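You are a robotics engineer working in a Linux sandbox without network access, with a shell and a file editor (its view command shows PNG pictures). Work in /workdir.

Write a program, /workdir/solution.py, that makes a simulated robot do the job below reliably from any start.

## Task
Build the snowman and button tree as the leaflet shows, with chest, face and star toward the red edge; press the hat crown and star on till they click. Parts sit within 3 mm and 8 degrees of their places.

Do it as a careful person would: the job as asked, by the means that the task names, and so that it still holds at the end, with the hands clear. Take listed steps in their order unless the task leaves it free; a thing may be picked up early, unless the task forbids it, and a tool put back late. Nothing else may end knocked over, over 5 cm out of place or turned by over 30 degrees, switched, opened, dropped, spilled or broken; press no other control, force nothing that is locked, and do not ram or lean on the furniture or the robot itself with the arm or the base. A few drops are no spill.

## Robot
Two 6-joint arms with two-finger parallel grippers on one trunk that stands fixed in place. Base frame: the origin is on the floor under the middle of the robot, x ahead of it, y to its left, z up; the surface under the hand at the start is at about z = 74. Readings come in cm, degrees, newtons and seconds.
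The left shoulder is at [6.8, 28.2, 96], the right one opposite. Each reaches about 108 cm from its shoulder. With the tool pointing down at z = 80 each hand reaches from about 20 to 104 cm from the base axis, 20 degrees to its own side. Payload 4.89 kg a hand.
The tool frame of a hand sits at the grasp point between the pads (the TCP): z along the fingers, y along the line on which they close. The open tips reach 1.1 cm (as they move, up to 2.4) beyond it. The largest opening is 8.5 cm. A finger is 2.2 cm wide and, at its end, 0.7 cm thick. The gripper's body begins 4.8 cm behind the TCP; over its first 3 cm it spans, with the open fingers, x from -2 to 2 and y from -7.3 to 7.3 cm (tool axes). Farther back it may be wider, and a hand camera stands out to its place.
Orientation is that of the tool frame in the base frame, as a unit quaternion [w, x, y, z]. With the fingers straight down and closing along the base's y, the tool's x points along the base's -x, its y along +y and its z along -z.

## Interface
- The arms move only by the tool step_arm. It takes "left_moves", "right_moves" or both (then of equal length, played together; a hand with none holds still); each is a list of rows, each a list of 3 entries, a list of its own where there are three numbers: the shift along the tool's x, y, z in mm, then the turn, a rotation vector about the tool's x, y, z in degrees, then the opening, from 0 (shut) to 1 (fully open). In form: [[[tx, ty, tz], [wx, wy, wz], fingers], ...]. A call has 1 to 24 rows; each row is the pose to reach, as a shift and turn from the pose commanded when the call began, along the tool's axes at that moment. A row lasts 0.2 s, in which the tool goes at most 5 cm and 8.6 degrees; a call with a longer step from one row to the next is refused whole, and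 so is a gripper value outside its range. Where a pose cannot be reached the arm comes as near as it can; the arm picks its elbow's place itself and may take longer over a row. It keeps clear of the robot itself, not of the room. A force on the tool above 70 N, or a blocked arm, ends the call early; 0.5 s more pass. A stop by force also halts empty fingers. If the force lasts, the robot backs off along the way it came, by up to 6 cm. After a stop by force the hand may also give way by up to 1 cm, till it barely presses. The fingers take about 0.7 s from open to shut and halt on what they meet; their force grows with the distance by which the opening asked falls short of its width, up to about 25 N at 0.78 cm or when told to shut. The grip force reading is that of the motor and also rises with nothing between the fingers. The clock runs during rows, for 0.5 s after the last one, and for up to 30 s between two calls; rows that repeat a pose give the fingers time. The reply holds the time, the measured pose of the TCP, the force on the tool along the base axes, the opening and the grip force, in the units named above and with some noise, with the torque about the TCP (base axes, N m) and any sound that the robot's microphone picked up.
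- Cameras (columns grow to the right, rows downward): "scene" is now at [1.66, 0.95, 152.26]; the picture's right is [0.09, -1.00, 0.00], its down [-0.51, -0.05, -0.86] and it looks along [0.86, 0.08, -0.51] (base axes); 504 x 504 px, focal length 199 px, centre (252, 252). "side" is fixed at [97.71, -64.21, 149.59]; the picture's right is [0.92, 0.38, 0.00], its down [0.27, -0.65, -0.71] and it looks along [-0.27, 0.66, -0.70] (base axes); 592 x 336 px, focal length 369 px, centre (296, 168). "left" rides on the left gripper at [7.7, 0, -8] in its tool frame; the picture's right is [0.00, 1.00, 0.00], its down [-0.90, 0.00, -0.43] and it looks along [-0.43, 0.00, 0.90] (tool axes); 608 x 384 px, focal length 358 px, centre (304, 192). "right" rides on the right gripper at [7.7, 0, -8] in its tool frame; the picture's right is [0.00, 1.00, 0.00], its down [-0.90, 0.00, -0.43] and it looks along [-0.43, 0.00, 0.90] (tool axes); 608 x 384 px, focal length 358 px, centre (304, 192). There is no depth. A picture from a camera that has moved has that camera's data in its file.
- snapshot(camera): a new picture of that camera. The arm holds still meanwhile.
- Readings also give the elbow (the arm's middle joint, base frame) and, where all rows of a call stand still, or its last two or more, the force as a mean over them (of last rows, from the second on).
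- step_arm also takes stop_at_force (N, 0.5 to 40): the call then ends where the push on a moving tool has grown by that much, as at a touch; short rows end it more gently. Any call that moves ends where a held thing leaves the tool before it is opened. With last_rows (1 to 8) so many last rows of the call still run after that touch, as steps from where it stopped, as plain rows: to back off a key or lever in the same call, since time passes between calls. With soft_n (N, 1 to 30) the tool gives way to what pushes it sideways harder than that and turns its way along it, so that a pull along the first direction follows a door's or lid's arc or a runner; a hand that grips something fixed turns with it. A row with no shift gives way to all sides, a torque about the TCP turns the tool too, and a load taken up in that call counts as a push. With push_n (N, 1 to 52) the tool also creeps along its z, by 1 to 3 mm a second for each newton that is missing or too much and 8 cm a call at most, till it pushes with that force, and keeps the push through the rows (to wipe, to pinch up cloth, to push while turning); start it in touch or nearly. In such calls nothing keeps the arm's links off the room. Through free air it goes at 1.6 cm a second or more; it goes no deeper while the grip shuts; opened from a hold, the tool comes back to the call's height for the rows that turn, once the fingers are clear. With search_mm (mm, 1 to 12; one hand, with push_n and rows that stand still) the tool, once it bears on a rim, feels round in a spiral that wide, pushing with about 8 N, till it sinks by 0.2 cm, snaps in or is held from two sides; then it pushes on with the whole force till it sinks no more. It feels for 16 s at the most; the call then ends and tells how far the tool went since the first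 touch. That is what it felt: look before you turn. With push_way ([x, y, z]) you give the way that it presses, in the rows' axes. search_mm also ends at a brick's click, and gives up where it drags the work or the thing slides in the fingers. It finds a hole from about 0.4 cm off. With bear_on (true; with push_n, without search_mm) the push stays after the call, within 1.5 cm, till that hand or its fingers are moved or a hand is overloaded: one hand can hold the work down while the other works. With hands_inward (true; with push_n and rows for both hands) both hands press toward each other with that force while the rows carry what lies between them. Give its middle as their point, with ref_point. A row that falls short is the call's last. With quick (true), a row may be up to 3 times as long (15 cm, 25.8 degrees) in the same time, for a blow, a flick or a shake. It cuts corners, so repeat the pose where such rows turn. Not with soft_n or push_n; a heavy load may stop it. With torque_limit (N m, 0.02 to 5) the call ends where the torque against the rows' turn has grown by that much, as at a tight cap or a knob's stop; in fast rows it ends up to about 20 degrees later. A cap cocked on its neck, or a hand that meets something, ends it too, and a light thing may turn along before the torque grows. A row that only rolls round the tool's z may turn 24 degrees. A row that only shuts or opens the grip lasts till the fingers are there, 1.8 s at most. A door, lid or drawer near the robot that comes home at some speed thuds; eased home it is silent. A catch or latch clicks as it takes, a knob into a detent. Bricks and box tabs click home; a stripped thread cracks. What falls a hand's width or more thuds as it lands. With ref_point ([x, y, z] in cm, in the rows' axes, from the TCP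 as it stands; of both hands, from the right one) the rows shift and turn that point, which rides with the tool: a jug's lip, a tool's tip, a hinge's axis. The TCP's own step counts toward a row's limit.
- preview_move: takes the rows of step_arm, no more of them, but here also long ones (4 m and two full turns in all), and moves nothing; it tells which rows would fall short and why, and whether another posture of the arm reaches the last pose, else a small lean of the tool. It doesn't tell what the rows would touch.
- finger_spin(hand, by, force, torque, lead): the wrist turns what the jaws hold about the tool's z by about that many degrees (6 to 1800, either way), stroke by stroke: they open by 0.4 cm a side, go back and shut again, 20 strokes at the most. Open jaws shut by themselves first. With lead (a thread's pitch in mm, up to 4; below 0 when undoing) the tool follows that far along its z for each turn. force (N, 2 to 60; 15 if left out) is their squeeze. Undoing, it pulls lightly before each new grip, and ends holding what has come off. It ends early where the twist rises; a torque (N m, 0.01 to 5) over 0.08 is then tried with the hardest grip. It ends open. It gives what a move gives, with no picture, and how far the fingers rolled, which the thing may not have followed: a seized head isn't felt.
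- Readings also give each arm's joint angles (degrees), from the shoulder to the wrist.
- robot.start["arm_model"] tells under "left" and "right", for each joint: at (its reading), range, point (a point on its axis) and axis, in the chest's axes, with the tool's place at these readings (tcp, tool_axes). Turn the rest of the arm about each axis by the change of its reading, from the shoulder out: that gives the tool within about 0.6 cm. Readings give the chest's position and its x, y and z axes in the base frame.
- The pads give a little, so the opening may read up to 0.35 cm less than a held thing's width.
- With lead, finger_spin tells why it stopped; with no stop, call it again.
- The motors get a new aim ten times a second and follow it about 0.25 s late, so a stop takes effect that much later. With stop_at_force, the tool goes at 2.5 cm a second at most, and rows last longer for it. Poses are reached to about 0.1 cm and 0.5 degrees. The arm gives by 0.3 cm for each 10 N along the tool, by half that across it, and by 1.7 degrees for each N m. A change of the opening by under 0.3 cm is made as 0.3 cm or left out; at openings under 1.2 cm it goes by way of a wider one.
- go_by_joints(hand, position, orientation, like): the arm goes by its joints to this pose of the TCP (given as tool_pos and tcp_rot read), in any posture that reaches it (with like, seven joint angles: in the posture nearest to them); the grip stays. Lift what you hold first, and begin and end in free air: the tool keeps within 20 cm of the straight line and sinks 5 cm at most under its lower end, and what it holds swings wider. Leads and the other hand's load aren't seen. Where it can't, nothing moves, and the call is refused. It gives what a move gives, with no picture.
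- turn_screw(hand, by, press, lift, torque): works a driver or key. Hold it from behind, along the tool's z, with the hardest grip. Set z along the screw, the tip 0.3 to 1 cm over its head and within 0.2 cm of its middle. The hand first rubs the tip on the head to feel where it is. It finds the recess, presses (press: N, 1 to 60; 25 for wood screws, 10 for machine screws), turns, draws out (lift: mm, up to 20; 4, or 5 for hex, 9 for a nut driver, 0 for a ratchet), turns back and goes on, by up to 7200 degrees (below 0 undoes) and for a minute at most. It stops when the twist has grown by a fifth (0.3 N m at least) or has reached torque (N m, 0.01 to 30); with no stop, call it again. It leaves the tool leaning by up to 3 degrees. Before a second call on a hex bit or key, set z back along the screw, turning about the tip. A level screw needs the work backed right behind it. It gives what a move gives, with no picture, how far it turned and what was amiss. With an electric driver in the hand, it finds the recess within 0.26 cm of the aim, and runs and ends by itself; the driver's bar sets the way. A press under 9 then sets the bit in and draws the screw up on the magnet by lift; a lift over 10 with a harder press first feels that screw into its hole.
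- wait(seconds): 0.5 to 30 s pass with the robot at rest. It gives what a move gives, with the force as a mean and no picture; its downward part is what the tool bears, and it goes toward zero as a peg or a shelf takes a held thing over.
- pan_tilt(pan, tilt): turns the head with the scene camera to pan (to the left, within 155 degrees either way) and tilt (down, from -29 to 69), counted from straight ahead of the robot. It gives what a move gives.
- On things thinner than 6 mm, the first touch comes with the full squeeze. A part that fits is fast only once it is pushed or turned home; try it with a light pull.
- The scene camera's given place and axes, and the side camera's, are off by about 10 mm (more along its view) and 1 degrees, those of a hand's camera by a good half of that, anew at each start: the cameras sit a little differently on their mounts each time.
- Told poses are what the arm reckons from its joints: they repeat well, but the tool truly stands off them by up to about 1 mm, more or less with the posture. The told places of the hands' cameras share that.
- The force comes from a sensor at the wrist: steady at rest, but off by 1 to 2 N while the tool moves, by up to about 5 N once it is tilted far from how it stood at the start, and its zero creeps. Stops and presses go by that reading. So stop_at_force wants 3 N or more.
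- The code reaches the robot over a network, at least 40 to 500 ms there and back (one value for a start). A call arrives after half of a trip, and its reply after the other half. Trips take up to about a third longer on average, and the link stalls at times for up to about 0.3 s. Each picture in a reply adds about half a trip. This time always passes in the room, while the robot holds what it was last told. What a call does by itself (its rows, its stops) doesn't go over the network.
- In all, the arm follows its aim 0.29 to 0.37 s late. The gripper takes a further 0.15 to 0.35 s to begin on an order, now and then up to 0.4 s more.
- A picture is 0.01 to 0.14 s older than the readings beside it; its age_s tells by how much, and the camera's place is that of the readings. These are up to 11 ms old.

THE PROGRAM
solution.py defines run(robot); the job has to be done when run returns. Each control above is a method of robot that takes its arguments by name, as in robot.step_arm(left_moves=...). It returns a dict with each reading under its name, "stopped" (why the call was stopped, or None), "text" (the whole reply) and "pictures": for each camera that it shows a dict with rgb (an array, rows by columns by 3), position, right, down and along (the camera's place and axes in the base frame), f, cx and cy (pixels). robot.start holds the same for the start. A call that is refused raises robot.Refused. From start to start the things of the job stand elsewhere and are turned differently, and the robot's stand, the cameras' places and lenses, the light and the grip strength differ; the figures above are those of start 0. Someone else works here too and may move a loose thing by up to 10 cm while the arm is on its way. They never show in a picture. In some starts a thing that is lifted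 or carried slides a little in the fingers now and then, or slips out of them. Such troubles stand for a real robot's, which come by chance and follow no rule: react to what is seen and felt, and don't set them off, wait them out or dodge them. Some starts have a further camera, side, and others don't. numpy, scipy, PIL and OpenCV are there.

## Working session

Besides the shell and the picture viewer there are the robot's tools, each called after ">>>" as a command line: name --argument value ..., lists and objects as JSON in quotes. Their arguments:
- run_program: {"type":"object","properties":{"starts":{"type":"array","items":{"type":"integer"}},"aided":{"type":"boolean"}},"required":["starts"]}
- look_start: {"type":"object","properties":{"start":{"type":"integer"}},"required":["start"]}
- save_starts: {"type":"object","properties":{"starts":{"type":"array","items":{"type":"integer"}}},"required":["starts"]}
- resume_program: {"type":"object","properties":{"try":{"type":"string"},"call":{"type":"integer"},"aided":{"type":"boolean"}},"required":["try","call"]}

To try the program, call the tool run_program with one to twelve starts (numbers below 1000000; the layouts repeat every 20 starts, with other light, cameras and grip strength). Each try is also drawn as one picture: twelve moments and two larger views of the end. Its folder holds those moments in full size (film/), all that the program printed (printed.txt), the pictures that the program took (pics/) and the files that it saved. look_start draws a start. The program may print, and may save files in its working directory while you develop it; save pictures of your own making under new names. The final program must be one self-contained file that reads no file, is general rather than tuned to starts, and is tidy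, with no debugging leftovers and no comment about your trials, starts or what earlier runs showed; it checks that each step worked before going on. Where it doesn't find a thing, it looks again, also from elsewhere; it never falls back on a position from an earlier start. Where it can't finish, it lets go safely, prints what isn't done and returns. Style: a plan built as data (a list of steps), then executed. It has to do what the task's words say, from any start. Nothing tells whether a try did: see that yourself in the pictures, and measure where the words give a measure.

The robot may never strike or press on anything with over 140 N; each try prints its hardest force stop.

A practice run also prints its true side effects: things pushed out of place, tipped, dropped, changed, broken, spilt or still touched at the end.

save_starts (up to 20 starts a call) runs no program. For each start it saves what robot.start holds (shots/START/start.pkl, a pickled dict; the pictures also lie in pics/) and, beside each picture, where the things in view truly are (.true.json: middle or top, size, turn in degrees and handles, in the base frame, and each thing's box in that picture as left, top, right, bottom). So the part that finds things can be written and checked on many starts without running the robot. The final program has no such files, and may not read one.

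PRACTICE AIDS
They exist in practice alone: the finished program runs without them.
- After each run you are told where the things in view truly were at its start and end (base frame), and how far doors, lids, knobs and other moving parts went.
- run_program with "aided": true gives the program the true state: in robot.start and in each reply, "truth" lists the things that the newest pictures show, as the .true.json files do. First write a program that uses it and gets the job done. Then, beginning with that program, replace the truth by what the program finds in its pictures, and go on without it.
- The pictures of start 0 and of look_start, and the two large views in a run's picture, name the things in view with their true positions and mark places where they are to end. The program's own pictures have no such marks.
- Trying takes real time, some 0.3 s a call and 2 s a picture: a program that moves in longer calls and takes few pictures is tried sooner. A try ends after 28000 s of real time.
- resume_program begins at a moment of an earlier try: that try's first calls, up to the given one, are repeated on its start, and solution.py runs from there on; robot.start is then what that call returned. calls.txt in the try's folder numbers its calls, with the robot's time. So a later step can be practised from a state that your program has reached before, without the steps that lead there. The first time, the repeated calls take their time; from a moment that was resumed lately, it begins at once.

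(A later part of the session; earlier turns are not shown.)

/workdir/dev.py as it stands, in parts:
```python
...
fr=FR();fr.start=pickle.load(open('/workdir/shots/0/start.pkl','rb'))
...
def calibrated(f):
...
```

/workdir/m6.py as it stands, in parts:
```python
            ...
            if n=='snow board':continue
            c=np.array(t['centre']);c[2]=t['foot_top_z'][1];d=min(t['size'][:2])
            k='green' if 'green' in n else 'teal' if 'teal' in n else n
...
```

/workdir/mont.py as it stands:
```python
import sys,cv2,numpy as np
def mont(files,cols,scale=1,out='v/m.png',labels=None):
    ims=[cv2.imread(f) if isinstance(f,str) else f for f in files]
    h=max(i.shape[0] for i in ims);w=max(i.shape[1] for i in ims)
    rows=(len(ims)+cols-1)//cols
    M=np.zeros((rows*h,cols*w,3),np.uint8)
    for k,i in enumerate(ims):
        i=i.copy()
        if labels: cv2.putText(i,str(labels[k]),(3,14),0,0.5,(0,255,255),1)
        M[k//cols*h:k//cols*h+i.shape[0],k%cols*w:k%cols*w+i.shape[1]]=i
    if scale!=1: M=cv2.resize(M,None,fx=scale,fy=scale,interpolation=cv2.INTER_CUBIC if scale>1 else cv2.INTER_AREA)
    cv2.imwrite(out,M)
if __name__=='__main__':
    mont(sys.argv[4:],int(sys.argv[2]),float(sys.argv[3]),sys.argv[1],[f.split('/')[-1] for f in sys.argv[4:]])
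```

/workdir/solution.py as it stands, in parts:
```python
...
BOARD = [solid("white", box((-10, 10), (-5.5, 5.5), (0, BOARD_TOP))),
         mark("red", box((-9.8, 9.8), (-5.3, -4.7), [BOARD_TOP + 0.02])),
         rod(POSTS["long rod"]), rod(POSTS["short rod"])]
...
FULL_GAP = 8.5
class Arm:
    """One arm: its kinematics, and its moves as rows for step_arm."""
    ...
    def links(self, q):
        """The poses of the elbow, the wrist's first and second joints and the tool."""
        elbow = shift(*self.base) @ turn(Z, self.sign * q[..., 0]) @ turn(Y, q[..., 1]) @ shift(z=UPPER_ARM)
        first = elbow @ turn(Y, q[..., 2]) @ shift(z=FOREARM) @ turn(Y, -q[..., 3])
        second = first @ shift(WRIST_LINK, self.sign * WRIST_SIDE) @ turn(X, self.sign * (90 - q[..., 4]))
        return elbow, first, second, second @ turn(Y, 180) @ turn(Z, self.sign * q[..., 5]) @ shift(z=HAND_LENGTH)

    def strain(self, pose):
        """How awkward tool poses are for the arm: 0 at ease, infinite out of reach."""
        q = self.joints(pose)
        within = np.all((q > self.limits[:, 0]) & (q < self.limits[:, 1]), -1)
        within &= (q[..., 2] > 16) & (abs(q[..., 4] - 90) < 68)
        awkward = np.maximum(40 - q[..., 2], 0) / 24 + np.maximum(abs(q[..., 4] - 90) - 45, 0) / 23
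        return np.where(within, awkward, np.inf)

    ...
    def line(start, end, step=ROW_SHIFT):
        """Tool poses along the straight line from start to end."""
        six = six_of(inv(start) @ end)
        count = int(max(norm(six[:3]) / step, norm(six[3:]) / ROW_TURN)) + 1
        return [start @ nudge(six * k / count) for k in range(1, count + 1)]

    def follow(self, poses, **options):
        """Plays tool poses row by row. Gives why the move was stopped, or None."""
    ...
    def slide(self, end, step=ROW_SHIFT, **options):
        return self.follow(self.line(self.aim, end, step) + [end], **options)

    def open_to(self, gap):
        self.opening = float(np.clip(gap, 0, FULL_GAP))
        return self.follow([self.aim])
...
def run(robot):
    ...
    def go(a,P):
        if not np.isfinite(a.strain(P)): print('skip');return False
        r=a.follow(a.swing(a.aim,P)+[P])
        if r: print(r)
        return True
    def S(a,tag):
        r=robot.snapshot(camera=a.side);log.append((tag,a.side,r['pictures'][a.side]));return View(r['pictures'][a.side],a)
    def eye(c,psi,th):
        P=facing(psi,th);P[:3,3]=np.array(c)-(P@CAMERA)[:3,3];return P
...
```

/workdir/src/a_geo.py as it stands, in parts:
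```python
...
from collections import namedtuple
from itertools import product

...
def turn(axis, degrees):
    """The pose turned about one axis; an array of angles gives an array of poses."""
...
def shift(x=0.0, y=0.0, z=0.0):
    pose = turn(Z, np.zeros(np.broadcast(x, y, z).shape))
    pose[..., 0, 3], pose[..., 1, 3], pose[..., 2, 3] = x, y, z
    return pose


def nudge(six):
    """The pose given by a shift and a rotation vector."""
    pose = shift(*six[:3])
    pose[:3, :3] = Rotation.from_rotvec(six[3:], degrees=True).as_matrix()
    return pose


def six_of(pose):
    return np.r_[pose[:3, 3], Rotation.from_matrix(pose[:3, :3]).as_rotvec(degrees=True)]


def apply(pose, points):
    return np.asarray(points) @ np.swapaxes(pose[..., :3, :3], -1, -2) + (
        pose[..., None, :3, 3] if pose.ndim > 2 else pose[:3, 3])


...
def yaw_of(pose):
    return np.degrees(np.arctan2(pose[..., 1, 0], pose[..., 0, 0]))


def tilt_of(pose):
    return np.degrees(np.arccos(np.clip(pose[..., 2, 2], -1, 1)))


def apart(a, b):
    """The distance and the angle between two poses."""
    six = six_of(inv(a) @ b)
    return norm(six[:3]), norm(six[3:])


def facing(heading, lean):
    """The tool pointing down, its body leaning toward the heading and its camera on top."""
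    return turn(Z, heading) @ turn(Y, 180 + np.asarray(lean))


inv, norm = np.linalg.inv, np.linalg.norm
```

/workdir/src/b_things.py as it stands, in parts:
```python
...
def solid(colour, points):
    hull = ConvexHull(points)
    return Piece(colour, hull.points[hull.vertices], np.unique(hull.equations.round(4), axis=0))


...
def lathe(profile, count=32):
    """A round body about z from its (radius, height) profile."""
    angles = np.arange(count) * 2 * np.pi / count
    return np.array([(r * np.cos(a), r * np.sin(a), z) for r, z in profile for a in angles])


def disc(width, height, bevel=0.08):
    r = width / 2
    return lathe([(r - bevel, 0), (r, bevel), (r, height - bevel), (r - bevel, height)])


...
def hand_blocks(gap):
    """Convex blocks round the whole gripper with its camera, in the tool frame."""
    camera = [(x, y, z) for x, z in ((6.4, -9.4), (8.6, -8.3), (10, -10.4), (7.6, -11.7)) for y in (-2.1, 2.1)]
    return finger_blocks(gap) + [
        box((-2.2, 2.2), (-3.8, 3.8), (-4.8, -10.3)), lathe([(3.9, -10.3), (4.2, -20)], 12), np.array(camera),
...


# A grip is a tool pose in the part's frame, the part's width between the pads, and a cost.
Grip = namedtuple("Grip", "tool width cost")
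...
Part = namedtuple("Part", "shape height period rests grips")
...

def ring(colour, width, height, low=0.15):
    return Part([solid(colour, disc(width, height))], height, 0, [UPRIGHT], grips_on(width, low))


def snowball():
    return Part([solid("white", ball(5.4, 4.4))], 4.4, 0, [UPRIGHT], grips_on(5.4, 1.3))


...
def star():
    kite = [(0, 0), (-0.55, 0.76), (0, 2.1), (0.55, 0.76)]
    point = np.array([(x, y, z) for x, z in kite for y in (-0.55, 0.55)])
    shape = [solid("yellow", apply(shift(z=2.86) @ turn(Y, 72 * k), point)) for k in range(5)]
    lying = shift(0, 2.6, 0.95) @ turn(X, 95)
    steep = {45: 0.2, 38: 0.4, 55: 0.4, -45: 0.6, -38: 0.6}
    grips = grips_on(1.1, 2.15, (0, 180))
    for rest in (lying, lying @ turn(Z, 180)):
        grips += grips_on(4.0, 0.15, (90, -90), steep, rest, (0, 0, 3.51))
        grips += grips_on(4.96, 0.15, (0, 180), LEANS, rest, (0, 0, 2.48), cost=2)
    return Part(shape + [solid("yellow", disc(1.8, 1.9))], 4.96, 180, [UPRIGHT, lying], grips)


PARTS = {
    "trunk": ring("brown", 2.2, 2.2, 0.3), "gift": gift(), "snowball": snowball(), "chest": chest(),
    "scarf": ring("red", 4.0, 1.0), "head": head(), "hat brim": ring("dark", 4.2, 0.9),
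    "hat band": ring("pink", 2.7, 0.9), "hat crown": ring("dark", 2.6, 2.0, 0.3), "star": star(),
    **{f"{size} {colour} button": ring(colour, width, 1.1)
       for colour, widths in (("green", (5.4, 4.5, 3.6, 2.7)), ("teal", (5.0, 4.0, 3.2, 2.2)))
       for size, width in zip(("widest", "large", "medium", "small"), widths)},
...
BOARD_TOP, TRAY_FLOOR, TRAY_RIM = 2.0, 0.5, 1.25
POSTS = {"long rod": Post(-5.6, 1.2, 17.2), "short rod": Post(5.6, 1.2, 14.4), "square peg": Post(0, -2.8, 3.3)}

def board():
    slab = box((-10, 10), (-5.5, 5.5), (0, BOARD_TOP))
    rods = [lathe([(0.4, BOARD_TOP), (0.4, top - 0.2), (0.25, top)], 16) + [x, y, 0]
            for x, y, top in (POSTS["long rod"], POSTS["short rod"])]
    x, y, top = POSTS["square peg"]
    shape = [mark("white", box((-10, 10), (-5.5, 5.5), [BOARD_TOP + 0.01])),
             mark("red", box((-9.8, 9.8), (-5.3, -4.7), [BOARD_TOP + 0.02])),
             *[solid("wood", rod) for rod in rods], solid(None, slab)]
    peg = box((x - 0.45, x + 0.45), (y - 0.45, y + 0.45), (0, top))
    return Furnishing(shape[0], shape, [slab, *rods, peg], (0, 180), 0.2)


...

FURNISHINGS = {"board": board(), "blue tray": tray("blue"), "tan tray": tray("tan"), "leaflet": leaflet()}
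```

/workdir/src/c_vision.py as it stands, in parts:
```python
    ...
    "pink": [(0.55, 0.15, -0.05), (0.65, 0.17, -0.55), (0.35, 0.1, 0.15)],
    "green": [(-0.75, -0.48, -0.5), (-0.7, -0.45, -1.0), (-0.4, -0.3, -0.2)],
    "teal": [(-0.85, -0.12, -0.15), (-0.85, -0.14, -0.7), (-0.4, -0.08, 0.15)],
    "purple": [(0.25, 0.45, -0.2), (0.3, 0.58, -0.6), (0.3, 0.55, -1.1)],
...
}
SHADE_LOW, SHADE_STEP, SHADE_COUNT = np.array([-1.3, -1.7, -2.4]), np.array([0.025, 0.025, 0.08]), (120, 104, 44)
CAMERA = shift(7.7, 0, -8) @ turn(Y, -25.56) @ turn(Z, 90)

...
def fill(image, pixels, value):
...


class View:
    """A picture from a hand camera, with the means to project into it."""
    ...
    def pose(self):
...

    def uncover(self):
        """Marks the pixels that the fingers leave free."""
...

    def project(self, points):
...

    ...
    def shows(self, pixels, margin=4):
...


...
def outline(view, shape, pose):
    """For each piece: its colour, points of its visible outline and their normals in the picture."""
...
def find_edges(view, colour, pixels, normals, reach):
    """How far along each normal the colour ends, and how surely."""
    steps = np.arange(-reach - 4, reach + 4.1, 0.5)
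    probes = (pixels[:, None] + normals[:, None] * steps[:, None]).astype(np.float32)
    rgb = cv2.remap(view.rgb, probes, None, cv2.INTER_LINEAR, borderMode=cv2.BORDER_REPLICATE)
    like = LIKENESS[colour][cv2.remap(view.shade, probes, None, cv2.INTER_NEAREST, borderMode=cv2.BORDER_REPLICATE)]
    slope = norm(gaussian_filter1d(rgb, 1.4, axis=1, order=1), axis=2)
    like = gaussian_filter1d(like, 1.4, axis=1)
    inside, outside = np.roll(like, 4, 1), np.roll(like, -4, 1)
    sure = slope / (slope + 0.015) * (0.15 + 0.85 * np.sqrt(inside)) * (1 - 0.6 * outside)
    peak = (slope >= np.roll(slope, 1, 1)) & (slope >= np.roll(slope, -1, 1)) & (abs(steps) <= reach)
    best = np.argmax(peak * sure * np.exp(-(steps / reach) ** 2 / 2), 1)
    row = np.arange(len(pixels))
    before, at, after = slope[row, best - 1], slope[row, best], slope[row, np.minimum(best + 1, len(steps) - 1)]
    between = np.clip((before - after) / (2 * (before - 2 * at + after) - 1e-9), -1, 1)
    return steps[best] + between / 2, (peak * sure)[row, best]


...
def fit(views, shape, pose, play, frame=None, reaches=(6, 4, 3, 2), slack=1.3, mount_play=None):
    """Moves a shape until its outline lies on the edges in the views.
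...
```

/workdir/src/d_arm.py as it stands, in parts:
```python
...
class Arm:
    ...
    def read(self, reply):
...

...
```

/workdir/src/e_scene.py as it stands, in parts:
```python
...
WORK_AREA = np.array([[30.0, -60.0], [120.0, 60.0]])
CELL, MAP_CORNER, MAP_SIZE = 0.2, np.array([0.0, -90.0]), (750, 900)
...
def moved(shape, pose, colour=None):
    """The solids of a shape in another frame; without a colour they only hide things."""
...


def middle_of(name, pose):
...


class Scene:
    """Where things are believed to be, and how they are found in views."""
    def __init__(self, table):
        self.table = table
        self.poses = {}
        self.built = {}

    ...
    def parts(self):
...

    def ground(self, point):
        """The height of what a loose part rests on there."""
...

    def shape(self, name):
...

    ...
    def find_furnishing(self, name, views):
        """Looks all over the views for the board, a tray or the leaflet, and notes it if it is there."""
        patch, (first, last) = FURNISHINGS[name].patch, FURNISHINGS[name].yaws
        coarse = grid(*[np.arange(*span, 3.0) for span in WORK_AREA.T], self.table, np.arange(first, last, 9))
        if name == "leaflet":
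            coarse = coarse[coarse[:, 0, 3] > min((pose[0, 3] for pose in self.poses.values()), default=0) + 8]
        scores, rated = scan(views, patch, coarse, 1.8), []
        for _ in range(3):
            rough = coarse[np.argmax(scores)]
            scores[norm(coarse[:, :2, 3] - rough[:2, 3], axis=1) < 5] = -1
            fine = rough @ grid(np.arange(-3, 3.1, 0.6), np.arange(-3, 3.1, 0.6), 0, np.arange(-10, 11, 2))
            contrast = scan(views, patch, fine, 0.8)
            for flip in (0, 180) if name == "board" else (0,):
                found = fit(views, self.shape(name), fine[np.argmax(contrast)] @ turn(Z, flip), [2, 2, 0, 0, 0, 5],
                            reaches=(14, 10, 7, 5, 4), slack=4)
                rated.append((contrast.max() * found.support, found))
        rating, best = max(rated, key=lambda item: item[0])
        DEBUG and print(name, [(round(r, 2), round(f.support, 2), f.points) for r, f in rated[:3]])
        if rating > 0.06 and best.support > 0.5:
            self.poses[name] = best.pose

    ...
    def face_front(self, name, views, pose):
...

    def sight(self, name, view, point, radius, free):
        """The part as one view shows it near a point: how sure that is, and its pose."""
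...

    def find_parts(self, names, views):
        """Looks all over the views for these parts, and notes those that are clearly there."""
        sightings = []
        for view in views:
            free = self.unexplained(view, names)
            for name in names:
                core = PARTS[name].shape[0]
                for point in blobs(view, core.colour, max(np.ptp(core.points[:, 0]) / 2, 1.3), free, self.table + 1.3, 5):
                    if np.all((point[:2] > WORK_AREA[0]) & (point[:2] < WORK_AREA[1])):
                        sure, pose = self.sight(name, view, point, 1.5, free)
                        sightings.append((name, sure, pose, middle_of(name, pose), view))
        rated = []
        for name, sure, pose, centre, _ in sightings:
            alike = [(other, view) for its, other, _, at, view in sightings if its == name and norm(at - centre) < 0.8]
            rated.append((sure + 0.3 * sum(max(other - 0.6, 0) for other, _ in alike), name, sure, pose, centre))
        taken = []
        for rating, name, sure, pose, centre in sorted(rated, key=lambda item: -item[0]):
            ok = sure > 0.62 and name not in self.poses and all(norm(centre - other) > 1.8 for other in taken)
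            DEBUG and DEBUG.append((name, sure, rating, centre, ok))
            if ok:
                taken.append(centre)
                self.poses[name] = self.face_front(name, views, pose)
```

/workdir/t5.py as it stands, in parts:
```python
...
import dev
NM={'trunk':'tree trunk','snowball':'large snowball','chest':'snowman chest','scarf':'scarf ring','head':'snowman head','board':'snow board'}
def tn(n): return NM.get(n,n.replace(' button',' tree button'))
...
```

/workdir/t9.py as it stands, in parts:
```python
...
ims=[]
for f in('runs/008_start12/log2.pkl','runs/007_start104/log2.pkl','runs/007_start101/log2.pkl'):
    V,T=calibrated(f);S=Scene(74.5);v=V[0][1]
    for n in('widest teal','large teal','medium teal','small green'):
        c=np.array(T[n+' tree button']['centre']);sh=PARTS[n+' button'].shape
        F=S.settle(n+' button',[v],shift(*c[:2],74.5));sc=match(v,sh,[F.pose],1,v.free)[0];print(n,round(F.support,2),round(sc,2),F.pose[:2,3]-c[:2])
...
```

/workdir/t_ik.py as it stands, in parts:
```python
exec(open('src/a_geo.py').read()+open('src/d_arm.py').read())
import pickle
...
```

View /workdir/v/a.png

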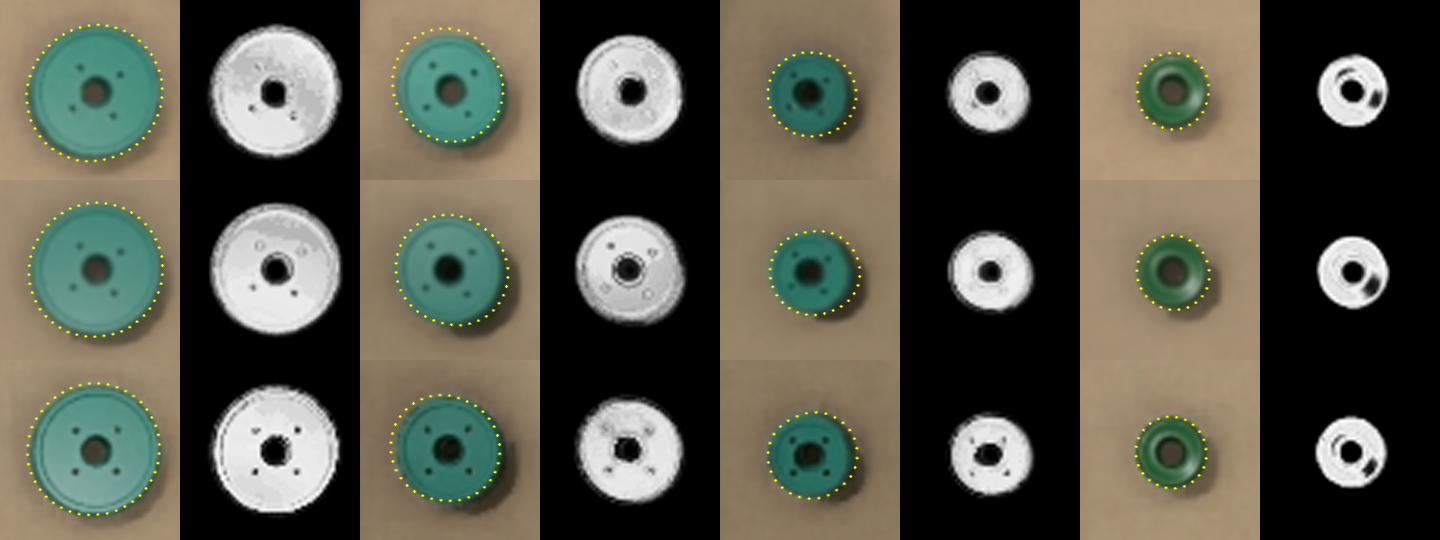

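```bash
cd /workdir && python - <<'E'
s=open('src/c_vision.py').read()
s=s.replace('''    slope = norm(gaussian_filter1d(rgb, 1.4, axis=1, order=1), axis=2)
''','''    slope = norm(gaussian_filter1d(rgb, 1.4, axis=1, order=1), axis=2)
    slope += LAM * np.maximum(-gaussian_filter1d(like, 1.8, axis=1, order=1), 0)
''').replace("SHADE_LOW, SHADE_STEP, SHADE_COUNT =","LAM=.4\nSHADE_LOW, SHADE_STEP, SHADE_COUNT =")
open('src/c_vision.py','w').write(s)
E
cat > t10.py <<'E'
from dev import *
import dev
D=[calibrated(f) for f in('runs/008_start12/log2.pkl','runs/007_start104/log2.pkl','runs/007_start101/log2.pkl','runs/007_start106/log2.pkl')]
NM={'trunk':'tree trunk','scarf':'scarf ring'}
def rd(w,h,b): 
    a=np.radians([0,45,90]);pr=[(w/2-b+b*np.sin(x),b-b*np.cos(x)) for x in a];return lathe(pr+[(r,h-z) for r,z in pr])
for lam in(0,.4):
  dev.LAM=lam
  for n in('widest teal button','large teal button','medium teal button','small green button','widest green button','small teal button','trunk','scarf','hat brim','hat band'):
    p=PARTS[n];w=p.grips[0].width;out=[]
    for dw,b in((0,.08),(0,.25),(0,.42),(-.1,.25),(-.2,.25)):
        sh=[solid(p.shape[0].colour,rd(w+dw,p.height,b))];sup=[];er=[];off=[]
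        for V,T in D:
            t=T[NM.get(n,n.replace(' button',' tree button'))];c=np.array([*t['centre'][:2],t['foot_top_z'][0]])
            for _,v in V:
                if v.shows(v.project(c)[None],30)[0]:
                    F=fit([v],sh,shift(*c),[1,1,.03,0,0,0],reaches=(5,3,2))
                    if F.points>10:
                        sup.append(F.support);er.append(norm(F.pose[:2,3]-c[:2]))
                        for col,pt,nr in outline(v,sh,F.pose): off.append(np.median(find_edges(v,col,v.project(apply(F.pose,pt)),nr,3)[0]))
        out.append(f'{np.mean(sup):.2f}/{np.median(er):.2f}/{np.median(off):+.2f}')
    print(lam,n.ljust(20),*out)
E
python t10.py | tail -20
```

```text
0 widest teal button   0.83/0.10/-0.36 0.95/0.08/-0.01 0.80/0.12/-0.18 0.87/0.11/+0.04 0.81/0.19/-0.19
0 large teal button    0.86/0.12/-0.13 0.94/0.24/-0.29 0.94/0.20/-0.10 0.89/0.19/+0.01 0.81/0.20/+0.19
0 medium teal button   0.84/0.05/-0.27 0.86/0.05/-0.12 0.86/0.11/-0.04 0.89/0.07/-0.04 0.91/0.17/-0.06
0 small green button   0.98/0.08/-0.26 0.99/0.07/+0.15 0.89/0.09/+0.28 0.90/0.11/+0.29 0.83/0.13/+0.47
0 widest green button  0.96/0.08/-0.17 0.98/0.07/+0.08 0.84/0.09/+0.43 0.95/0.09/+0.40 0.77/0.14/+0.59
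0 small teal button    0.92/0.12/-0.05 0.92/0.09/+0.18 0.79/0.13/+0.26 0.82/0.10/+0.35 0.72/0.15/+0.54
0 trunk                1.00/0.09/-0.17 0.99/0.09/+0.15 0.80/0.14/+0.18 0.81/0.12/+0.41 0.71/0.16/+0.57
0 scarf                0.86/0.09/-0.18 0.99/0.08/+0.09 0.76/0.08/+0.23 0.80/0.09/+0.46 0.69/0.11/+0.38
0 hat brim             0.94/0.09/-0.09 0.86/0.15/+0.40 0.73/0.24/+0.16 0.72/0.21/+0.40 0.71/0.24/+0.25
0 hat band             0.90/0.11/-0.15 0.85/0.16/+0.07 0.85/0.21/-0.01 0.84/0.21/+0.13 0.74/0.22/+0.22
0.4 widest teal button   0.75/0.11/-0.53 0.92/0.09/-0.13 0.80/0.14/-0.26 0.88/0.08/-0.07 0.88/0.20/-0.26
0.4 large teal button    0.81/0.11/-0.27 0.89/0.13/-0.16 0.93/0.18/-0.17 0.96/0.17/-0.04 0.90/0.17/+0.17
0.4 medium teal button   0.74/0.09/-0.65 0.81/0.06/-0.45 0.76/0.08/-0.33 0.87/0.06/-0.19 0.94/0.12/-0.10
0.4 small green button   0.91/0.10/-0.26 0.98/0.08/-0.01 0.95/0.08/+0.24 0.96/0.09/+0.28 0.85/0.14/+0.42
0.4 widest green button  0.89/0.13/-0.20 1.00/0.07/-0.04 0.92/0.09/+0.32 0.99/0.07/+0.37 0.78/0.13/+0.64
0.4 small teal button    0.97/0.13/-0.03 0.95/0.10/+0.21 0.80/0.10/+0.30 0.83/0.10/+0.41 0.67/0.14/+0.57
0.4 trunk                0.99/0.09/-0.20 0.98/0.09/+0.10 0.82/0.13/+0.13 0.87/0.10/+0.36 0.73/0.14/+0.45
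0.4 scarf                0.77/0.12/-0.32 1.00/0.09/-0.17 0.85/0.09/+0.30 0.86/0.11/+0.29 0.71/0.10/+0.37
0.4 hat brim             0.90/0.09/-0.24 0.90/0.14/+0.11 0.85/0.20/+0.11 0.81/0.17/+0.23 0.74/0.22/+0.26
0.4 hat band             0.92/0.12/-0.12 0.86/0.17/+0.11 0.83/0.22/+0.08 0.81/0.21/+0.36 0.68/0.19/+0.33
```

```bash
cd /workdir/src && python - <<'E'
s=open('b_things.py').read()
s=s.replace('''def disc(width, height, bevel=0.08):
    r = width / 2
    return lathe([(r - bevel, 0), (r, bevel), (r, height - bevel), (r - bevel, height)])
''','''def disc(width, height, rounding):
    foot = [(width / 2 - rounding * inward, rounding * up) for inward, up in ((1, 0), (0.3, 0.3), (0, 1))]
    return lathe(foot + [(r, height - z) for r, z in foot])
''')
s=s.replace('''def ring(colour, width, height, low=0.15):
    return Part([solid(colour, disc(width, height))]''','''def ring(colour, width, height, rounding=0.15, low=0.15):
    return Part([solid(colour, disc(width, height, rounding))]''')
s=s.replace("disc(1.8, 1.9)","disc(1.8, 1.9, 0.12)").replace('ring("brown", 2.2, 2.2, 0.3)','ring("brown", 2.2, 2.2, low=0.3)').replace('ring("dark", 2.6, 2.0, 0.3)','ring("dark", 2.6, 2.0, low=0.3)').replace('ring("red", 4.0, 1.0)','ring("red", 4.0, 1.0, 0.25)').replace("ring(colour, width, 1.1)","ring(colour, width, 1.1, 0.25)").replace("(5.0, 4.0, 3.2, 2.2)","(4.95, 4.05, 3.15, 2.25)")
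s=s.replace("[slab, *rods, peg]","[slab, peg, *[rod + [0, 0, 0.8] for rod in rods]]")
s=s.replace('''# A grip is a tool pose''','''def skin(blocks, spacing):
    """Points spread over the faces of convex blocks."""
    points = [np.vstack(blocks)]
    for block in blocks:
        for corners in block[ConvexHull(block).simplices]:
            count = int(norm(corners - np.roll(corners, 1, 0), axis=1).max() / spacing) + 1
            shares = np.array([(i, j, count - i - j) for i in range(count + 1) for j in range(count + 1 - i)])
            points.append(shares @ corners / count)
    points = np.vstack(points)
    _, kept = np.unique((points / spacing * 1.3).round(), axis=0, return_index=True)
    return np.vstack([*blocks, points[kept]])


@lru_cache(maxsize=None)
def hand_points(gap):
    return skin(hand_blocks(gap), 0.6)


# A grip is a tool pose''')
open('b_things.py','w').write(s)
s=open('a_geo.py').read()
s=s.replace("from itertools import product","from functools import lru_cache\nfrom itertools import product")
open('a_geo.py','w').write(s)
s=open('c_vision.py').read()
s=s.replace("LAM=.4\n","").replace("LAM *","0.3 *")
s=s.replace("(-0.7, -0.45, -1.0), (-0.4, -0.3, -0.2)]","(-0.6, -0.42, -1.1), (-0.4, -0.3, -0.2)]").replace("(-0.85, -0.14, -0.7), (-0.4","(-0.8, -0.14, -0.7), (-0.55, -0.15, -1.15), (-0.4")
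open('c_vision.py','w').write(s)

s=open('e_scene.py').read()
i=s.index("        taken = []\n")
s=s[:i]+'''        found = {}
        for rating, name, sure, pose, centre in sorted(rated, key=lambda item: -item[0]):
            if sure > 0.62 and name not in found and all(norm(centre - other) > 1.8 for other in found.values()):
                found[name] = centre
                self.poses[name] = self.face_front(name, views, pose)
        for name in set(names) & set(self.poses) - set(found):
            if any(norm(middle_of(name, self.poses[name]) - centre) < 1.8 for centre in found.values()):
                del self.poses[name]
        return found

    def track(self, name, views):
        """Follows a furnishing that has hardly moved. Tells whether it is there; None if out of sight."""
        if name not in self.poses:
            return False
        found = fit(views, self.shape(name), self.poses[name], [1, 1, 0, 0, 0, 3], reaches=(10, 6, 4, 3, 2), slack=2)
        DEBUG and print('   track', name, round(found.support, 2), found.points, six_of(inv(self.poses[name]) @ found.pose)[[0, 1, 5]].round(2))
        if found.points < 60:
            return None
        if found.support > 0.65:
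            self.poses[name] = found.pose
        return found.support > 0.65

    def terrain(self, margin, without=None):
        """A map of how high things stand, each widened by the margin."""
        blocks = [(apply(pose, block), FURNISHINGS[name].margin + margin)
                  for name, pose in self.poses.items() if name in FURNISHINGS for block in FURNISHINGS[name].bulk]
        blocks += [(apply(self.pose(name), piece.points), 0.2 + margin)
                   for name in self.parts() if name != without for piece in PARTS[name].shape]
        heights = np.full(MAP_SIZE[::-1], self.table, np.float32)
        for points, wider in sorted(blocks, key=lambda block: block[0][:, 2].max()):
            corners = cv2.convexHull(((points[:, :2] - MAP_CORNER) / CELL).round().astype(np.int32))
            cv2.fillConvexPoly(heights, corners, float(points[:, 2].max()))
            cv2.polylines(heights, [corners], True, float(points[:, 2].max()), int(2 * wider / CELL + 0.5))
        heights[int((self.left_bound - MAP_CORNER[1]) / CELL):] = 300
        return heights
'''
s=s.replace('''        self.poses = {}
''','''        self.left_bound = WORK_AREA[1, 1]
        self.poses = {}
''')
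s=s.replace("""        DEBUG and print(name, [(round(r, 2)""","""        DEBUG and print('   ', name, [(round(r, 2)""")
open('e_scene.py','w').write(s)
E
cat > f_plan.py <<'E'

# ---------------------------------------------------------------- planning

TRAVEL_LEVEL = 23.0
LINK_SKIN = 6.5 * np.array([(0, 0, -1)] + [(r * np.cos(a), r * np.sin(a), z) for r, z in ((1, 0), (0.7, -0.7))
                                           for a in np.arange(8) * np.pi / 4])
Pick = namedtuple("Pick", "cost arm grip opening tool")
Place = namedtuple("Place", "cost part tool short")


def parking(arm):
    return shift(32, -32 * arm.sign, arm.base[2] + 12) @ facing(0, 0)


def raised(pose, level):
    return shift(z=np.maximum(level - pose[..., 2, 3], 0)) @ pose


def height_under(heights, points):
    column, row = np.clip((points[:, :2] - MAP_CORNER) / CELL + 0.5, 0, np.subtract(MAP_SIZE, 1)).astype(int).T
    return heights[row, column]


def room(arm, heights, tool, gap, load=np.zeros((0, 3))):
    """How far a hand at this pose could sink before it, its arm or its load touches something."""
    joints = arm.joints(tool)
    if np.isnan(joints).any():
        return -np.inf
    elbow, first, second, _ = (link[:3, 3] for link in arm.links(joints))
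    centres = [first + (elbow - first) * part for part in (0, 0.2, 0.4)]
    centres += [second + (first - second) * part for part in (0, 0.5)] + [second + 6 * tool[:3, 2]]
    points = np.vstack([apply(tool, hand_points(round(gap, 1))), apply(tool, load), *(c + LINK_SKIN for c in centres)])
    idle = parking(arm)[:3, 3] * [1, -1, 1] - [2, 0, 7]
    if np.any((norm(points[:, :2] - idle[:2], axis=1) < 13) & (points[:, 2] > idle[2])):
        return -np.inf
    return (points[:, 2] - height_under(heights, points)).min()


def effort(arm, tools, level, start):
    """The cost of going from one tool pose to others, by way of the travel level."""
    turning = np.nan_to_num(abs(arm.joints(tools) - arm.joints(start)), nan=90).max(-1) / 200
    across = np.maximum(tools[..., 1, 3] * arm.sign - 10, 0) / 15
    return arm.strain(tools) + arm.strain(raised(tools, level)) + turning + across


def plan_picks(scene, arms, name, pose, spoilt=()):
    """The ways to take a part lying at this pose, cheapest first; grips near spoilt ones cost more."""
    grips, level = PARTS[name].grips, scene.table + TRAVEL_LEVEL
    tools = pose @ np.array([grip.tool for grip in grips])
    floor = scene.ground(middle_of(name, pose))
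    wide, tight = scene.terrain(0.5, name), scene.terrain(0, name)
    picks = []
    for arm in arms:
        for grip, tool, cost in zip(grips, tools, effort(arm, tools, level, arm.aim)):
            if np.isfinite(cost) and abs(tool[2, 1]) < 0.15 and tool[2, 2] < -0.45:
                tool = level_jaws(tool, middle_of(name, pose))
                lift = floor + 0.12 - apply(tool, hand_points(round(grip.width, 1)))[:, 2].min()
                if lift > 0.3:
                    continue
                tool = shift(z=max(lift, 0)) @ tool
                cost += grip.cost + sum(2 for other in spoilt if apart(other, tool)[1] < 25)
                for heights, spare, extra in ((wide, 1.6, 0), (tight, 1.6, 0.8), (tight, 0.8, 1.5)):
                    if min(room(arm, heights, tool, gap) for gap in (grip.width + spare, grip.width)) > 0.05:
                        picks.append(Pick(cost + extra, arm, grip, grip.width + spare, tool))
                        break
    return sorted(picks, key=lambda pick: pick.cost)


def level_jaws(tool, pivot):
    """The tool turned about the pivot until its jaws close horizontally."""
    axis = np.cross(tool[:3, 1], (0, 0, 1))
    angle = -np.degrees(np.arcsin(tool[2, 1]))
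    return shift(*pivot) @ nudge(np.r_[0, 0, 0, axis / norm(axis) * angle]) @ shift(*-pivot) @ tool


def plan_place(scene, heights, arm, start, grip, goals, may_fall):
    """The cheapest way to bring a gripped part to one of its goal poses, or None.

    A part on a rod may be let go short of its place, where the hand can follow no deeper.
    """
    tools, best = goals @ grip.tool, None
    costs = effort(arm, tools, scene.table + TRAVEL_LEVEL, start) + np.where(tools[:, 2, 2] < -0.4, 0, np.inf)
    for k in np.argsort(costs):
        if not np.isfinite(costs[k]) or best and costs[k] > best.cost - 0.5 * best.short:
            break
        short = max(0.05 - min(room(arm, heights, tools[k], grip.width + spare) for spare in (0, 1.2)), 0)
        if short <= may_fall and (best is None or costs[k] + 0.5 * short < best.cost):
            best = Place(costs[k] + 0.5 * short, goals[k], shift(z=short) @ tools[k], short)
    return best


def plan_transfer(scene, name, picks, goals, may_fall):
    """The cheapest pick from which the part can be placed, or None."""
    heights, best = scene.terrain(0, name), None
    for pick in picks:
        if best and pick.cost > best[0]:
            break
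        place = plan_place(scene, heights, pick.arm, pick.tool, pick.grip, goals, may_fall)
        if place and (best is None or pick.cost + place.cost < best[0]):
            best = (pick.cost + place.cost, pick)
    return best and best[1]


def free_spots(scene, name, near):
    """Clear, level places on the trays and the table to put a part down, the handiest first."""
    heights = scene.terrain(0.3, name)
    around = np.vstack([lathe([(r, 0) for r in np.arange(0, 4.6, 0.5)], 24)])
    seen = [scene.poses[other][:2, 3] for other in ("blue tray", "tan tray", "board") if other in scene.poses]
    low, high = np.min(seen, 0) - 9, np.max(seen, 0) + 9
    spots = [np.array([x, y, 0]) for x in np.arange(low[0], high[0], 1.5) for y in np.arange(low[1], high[1], 1.5)]
    rated = []
    for spot in spots:
        spot[2] = scene.ground(spot)
        if spot[2] < scene.table + 1 and np.all(abs(height_under(heights, around + spot) - spot[2]) < 0.1):
            cluttered = np.mean(height_under(heights, 2.5 * around + spot) > spot[2] + 1)
            on_table = spot[2] == scene.table
            rated.append((abs(spot[0] - 58) / 20 + norm(spot[:2] - near[:2]) / 40 + 8 * cluttered + on_table, spot))
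    chosen = []
    for _, spot in sorted(rated, key=lambda item: item[0]):
        if len(chosen) < 3 and all(norm(spot - other) > 7 for other in chosen):
            chosen.append(spot)
    return chosen


def plan_staging(scene, arms, name, picks, goals, may_fall):
    """Where and how to put a part down so that a new grip can place it: a pick and the resting pose."""
    second_best = None
    for spot in free_spots(scene, name, scene.poses[name][:3, 3]):
        options = []
        for rest, yaw in product(PARTS[name].rests, range(0, 360, 30)):
            stage = shift(*spot) @ turn(Z, yaw) @ rest
            pick = plan_transfer(scene, name, picks[:40], stage[None], 0.3)
            if pick:
                options.append((pick.cost + effort(pick.arm, stage @ pick.grip.tool, spot[2], pick.tool), pick, stage))
        for _, pick, stage in sorted(options, key=lambda option: option[0]):
            second_best = second_best or (pick, stage)
            if plan_transfer(scene, name, plan_picks(scene, arms, name, stage), goals, may_fall):
                return pick, stage
    return second_best


def plan_view(scene, arm, target, distance, heading, lean, level=0.0, load=np.zeros((0, 3))):
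    """A free tool pose from which the camera looks at the target, as near as may be to the one asked for."""
    heights = scene.terrain(1.0)
    farther, turned, leaned = np.array(list(product((0, -4, 5, 11), range(-180, 180, 15), range(-48, 25, 8)))).T
    tools = facing(heading + turned, np.clip(lean + leaned, -20, 45))
    eyes = tools @ CAMERA
    tools[:, :3, 3] = target - (distance + farther)[:, None] * eyes[:, :3, 2] - eyes[:, :3, 3]
    costs = abs(farther) / 6 + abs(turned) / 90 + abs(leaned) / 25 + 0.5 * arm.strain(tools)
    costs += 0.3 * arm.strain(raised(tools, scene.table + TRAVEL_LEVEL)) + np.where(tools[:, 2, 3] < level, np.inf, 0)
    for k in np.argsort(costs):
        if np.isfinite(costs[k]) and room(arm, heights, tools[k], arm.opening, load) > 1.5:
            return tools[k]
    return None


def plan_path(scene, arm, goal, gap, load):
    """Tool poses to the goal: straight if it is near, else up, across and down. None if there is no way."""
    distance, angle = apart(arm.aim, goal)
    if distance < 9 and angle < 30:
        heights, path = scene.terrain(0.3), arm.line(arm.aim, goal, 2.0)
        if all(room(arm, heights, pose, gap, load) > 0.5 for pose in path):
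            return path + [goal]
    heights = scene.terrain(1.5)
    for rise in (0, 4, 8, 14):
        ends = []
        for pose in (arm.aim, goal):
            higher = raised(pose, scene.table + TRAVEL_LEVEL + rise - np.arange(40))
            ends.append(next((up for up, cost in zip(higher, arm.strain(higher)) if np.isfinite(cost)), pose))
        if np.isnan(arm.joints(np.array(ends))).any():
            continue
        swing = arm.swing(*ends)
        least = min(1.0, *(room(arm, heights, end, gap, load) for end in ends)) if rise == 14 else 1.0
        if all(room(arm, heights, pose, gap, load) >= least for pose in swing):
            up = arm.line(arm.aim, ends[0]) + [ends[0]] if apart(arm.aim, ends[0])[0] > 0.3 else []
            down = [ends[1]] + arm.line(ends[1], goal) if apart(goal, ends[1])[0] > 0.3 else []
            return up + swing + down + [goal]
    return None
E
cat > g_job.py <<'E'

# ---------------------------------------------------------------- the job

Step = namedtuple("Step", "part post clicks", defaults=[False])
PLAN = [
    Step("trunk", "short rod"), Step("gift", "square peg"),
    Step("snowball", "long rod"), Step("chest", "long rod"),
    Step("scarf", "long rod"), Step("head", "long rod"),
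    Step("hat brim", "long rod"), Step("hat band", "long rod"), Step("hat crown", "long rod", clicks=True),
    Step("widest green button", "short rod"), Step("widest teal button", "short rod"),
    Step("large green button", "short rod"), Step("large teal button", "short rod"),
    Step("medium green button", "short rod"), Step("medium teal button", "short rod"),
    Step("small green button", "short rod"), Step("small teal button", "short rod"),
    Step("star", "short rod", clicks=True),
]
TABLE_HEIGHT = 74.0
# Where the hands look to get an overview: x, and y toward the hand's own side.
OVERVIEW = [(53, 27), (73, 25), (90, 20), (66, 0)]
CLOSER_LOOKS = [(48, 12), (50, 38), (68, 40), (68, 14), (86, 8), (86, 38), (100, 20)]
# Views of the board that show how a camera sits on its hand: heading toward the own side, lean, distance.
CALIBRATION_VIEWS = [(0, -12, 34), (70, 20, 29), (110, -5, 33), (150, 35, 29)]


class Setback(Exception):
    """Something went wrong that another try may put right."""


def seat_of(step):
    """Where a part belongs, in the board's frame."""
    below = [other for other in PLAN[:PLAN.index(step)] if other.post == step.post]
    post = POSTS[step.post]
    return shift(post.x, post.y, BOARD_TOP + sum(PARTS[other.part].height for other in below))


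def may_fall(step):
    return 0.0 if step.clicks else 0.4 if step.post == "square peg" else 3.0


def heading_of(tool):
    return yaw_of(tool @ turn(Z, 90)) - 90


class Builder:
    def __init__(self, robot):
        self.robot = robot
        self.arms = [Arm(robot, "right"), Arm(robot, "left")]
        self.scene = Scene(TABLE_HEIGHT)
        self.arm = self.arms[0]
        self.held, self.grip = None, None
        self.spoilt = []

    # ------------------------------------------------------------ moving and looking

    def load(self):
        """Points on the held part, in the tool frame."""
        if not self.held:
            return np.zeros((0, 3))
        return apply(inv(self.grip.tool), np.vstack([piece.points for piece in PARTS[self.held].shape]))

    def check(self, stopped):
        """Raises a setback if the held part is gone or the move was stopped."""
        DEBUG and stopped and print('   stopped:', stopped, self.arm.pose[:3, 3], self.arm.force, self.arm.gap)
        if self.held and self.arm.gap < min(0.5 * self.grip.width, 1.0):
            name, self.held = self.held, None
            raise Setback(f"the {name} slipped out of the fingers")
        if stopped:
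            raise Setback(f"the {self.arm.side} arm stopped: {stopped}")

    def use(self, arm):
        if arm is not self.arm:
            self.travel(parking(self.arm))
            self.arm = arm

    def travel(self, goal):
        gap = self.grip.width if self.held else self.arm.opening
        path = plan_path(self.scene, self.arm, goal, gap, self.load())
        if path is None:
            raise Setback(f"the {self.arm.side} arm has no free way")
        self.check(self.arm.follow(path))

    def rise(self, height):
        self.check(self.arm.slide(shift(z=height) @ self.arm.aim))

    def snap(self, tag=""):
        view = View(self.robot.snapshot(camera=self.arm.side)["pictures"][self.arm.side], self.arm)
        DEBUG and DEBUG.snap(tag, view, self)
        return view

    def look_at(self, target, distance, heading, lean, level=0.0, tag=""):
        """A list with one view of the target, empty if the hand can get none."""
        if not self.held:
            self.arm.opening = FULL_GAP
        tool = plan_view(self.scene, self.arm, np.array(target, float), distance, heading, lean, level, self.load())
        if tool is None:
            return []
        self.travel(tool)
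        return [self.snap(tag)]

    def look_over(self, spots, distance, heading, lean):
        """Views of spots of the table on the side of the hand in use."""
        side, table = -self.arm.sign, self.scene.table
        level = 0 if "leaflet" in self.scene.poses else table + 30
        return [view for x, y in spots
                for view in self.look_at((x, y * side, table), distance, heading * side, lean, level, "survey")]

    # ------------------------------------------------------------ finding things

    def get_ready(self):
        """Finds the board, the trays and the leaflet, measures the cameras' mounts, then finds the parts."""
        scene, views = self.scene, []
        for self.arm in self.arms:
            self.rise(max(scene.table + 32 - self.arm.aim[2, 3], 0.5))
        for arm in self.arms:
            self.use(arm)
            views += self.look_over(OVERVIEW[:4 if arm.sign > 0 else 2], 42, 0, 15)
        views += self.look_over(OVERVIEW[3:], 42, 0, 15)
        for name in FURNISHINGS:
            scene.find_furnishing(name, views)
        for arm in self.arms[::-1]:
            if len(scene.poses) < len(FURNISHINGS):
                self.use(arm)
                views += self.look_over(CLOSER_LOOKS[:5], 42, 90, 20)
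                for name in [name for name in FURNISHINGS if name not in scene.poses]:
                    scene.find_furnishing(name, views)
        if "board" not in scene.poses:
            raise Setback("the board is nowhere to be seen")
        scene.left_bound = max(pose[1, 3] for name, pose in scene.poses.items() if name != "leaflet") + 36
        boards = [self.calibrate(arm, views) for arm in sorted(self.arms, key=lambda arm: arm is not self.arm)]
        scene.table = np.mean([pose[2, 3] for pose in boards])
        scene.poses["board"] = boards[-1]
        for name, pose in scene.poses.items():
            pose[2, 3] = scene.table
            scene.track(name, views)
        scene.find_parts(list(PARTS), views)

    def calibrate(self, arm, earlier):
        """Fits the camera's mount to views of the board from several sides. Gives the board's pose."""
        self.use(arm)
        scene = self.scene
        for attempt in range(3):
            views = [view for view in earlier if view.arm is arm and attempt == 0]
            for heading, lean, distance in CALIBRATION_VIEWS:
                views += self.look_at(apply(scene.poses["board"], (0, 0, 5)), distance,
                                      -arm.sign * (heading - 25 * attempt), lean, scene.table + 21, "board")
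            found = fit(views, scene.shape("board"), scene.poses["board"], [2, 2, 0.1, 0, 0, 5],
                        reaches=(16, 12, 8, 6, 4, 3, 2, 2), mount_play=[0.7, 0.7, 1.2, 0.7, 0.7, 0.7])
            DEBUG and print('   mount', arm.side, six_of(arm.mount).round(2), round(found.support, 2), found.points, found.pose[:3, 3].round(2), yaw_of(found.pose).round(1))
            if found.support > 0.82:
                for view in earlier:
                    view.uncover()
                return found.pose
            arm.mount = np.eye(4)
            scene.find_furnishing("board", views[-2:])
        raise Setback(f"the {arm.side} camera does not agree with itself about the board")

    def search(self, name, near):
        """Looks for a part near a point first, then all over the table, and renews what else shows."""
        scene = self.scene
        sides = sorted(self.arms, key=lambda arm: near[1] * arm.sign - 8 * (arm is self.arm))
        rounds = [(sides[0], [(near[0], -near[1] * sides[0].sign)], 38, 120, 25)]
        rounds += [(arm, OVERVIEW, 42, 0, 15) for arm in sides]
        rounds += [(arm, [spot], 32, 100, 20) for arm in sides for spot in CLOSER_LOOKS]
        for arm, *how in rounds:
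            self.use(arm)
            views = self.look_over(*how)
            for other in FURNISHINGS:
                if views and other != "leaflet" and scene.track(other, views) is False:
                    scene.find_furnishing(other, views)
            if name in scene.find_parts([part for part in PARTS if part not in scene.built], views):
                return
        raise Setback(f"the {name} is nowhere to be seen")

    def inspect(self, name, heading):
        """Measures a loose part from close by. Tells whether it lay where it was believed to be."""
        scene = self.scene
        centre = middle_of(name, scene.poses[name])
        for turned, lean in ((0, 33), (60, 12)):
            for view in self.look_at(centre, 19, heading + turned, lean, tag="look " + name):
                sure, pose = scene.sight(name, view, centre, 2.5, view.free)
                DEBUG and print('   sight', name, round(sure, 2), pose[:3, 3].round(2), yaw_of(pose).round(1), tilt_of(pose).round(1), (middle_of(name, pose) - centre).round(2))
                if sure > 0.7:
                    scene.poses[name] = scene.face_front(name, [view], pose)
                    return norm(middle_of(name, pose) - centre) < 1.2
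        return False

    # ------------------------------------------------------------ taking and putting

    def goals(self, step):
        yaws = np.arange(0, 360, PARTS[step.part].period or 10)
        return self.scene.poses["board"] @ seat_of(step) @ turn(Z, yaws)

    def choose(self, step):
        """How to take the part, and where to put it down first if that grip cannot place it."""
        scene, name = self.scene, step.part
        picks = plan_picks(scene, self.arms, name, scene.poses[name], self.spoilt)
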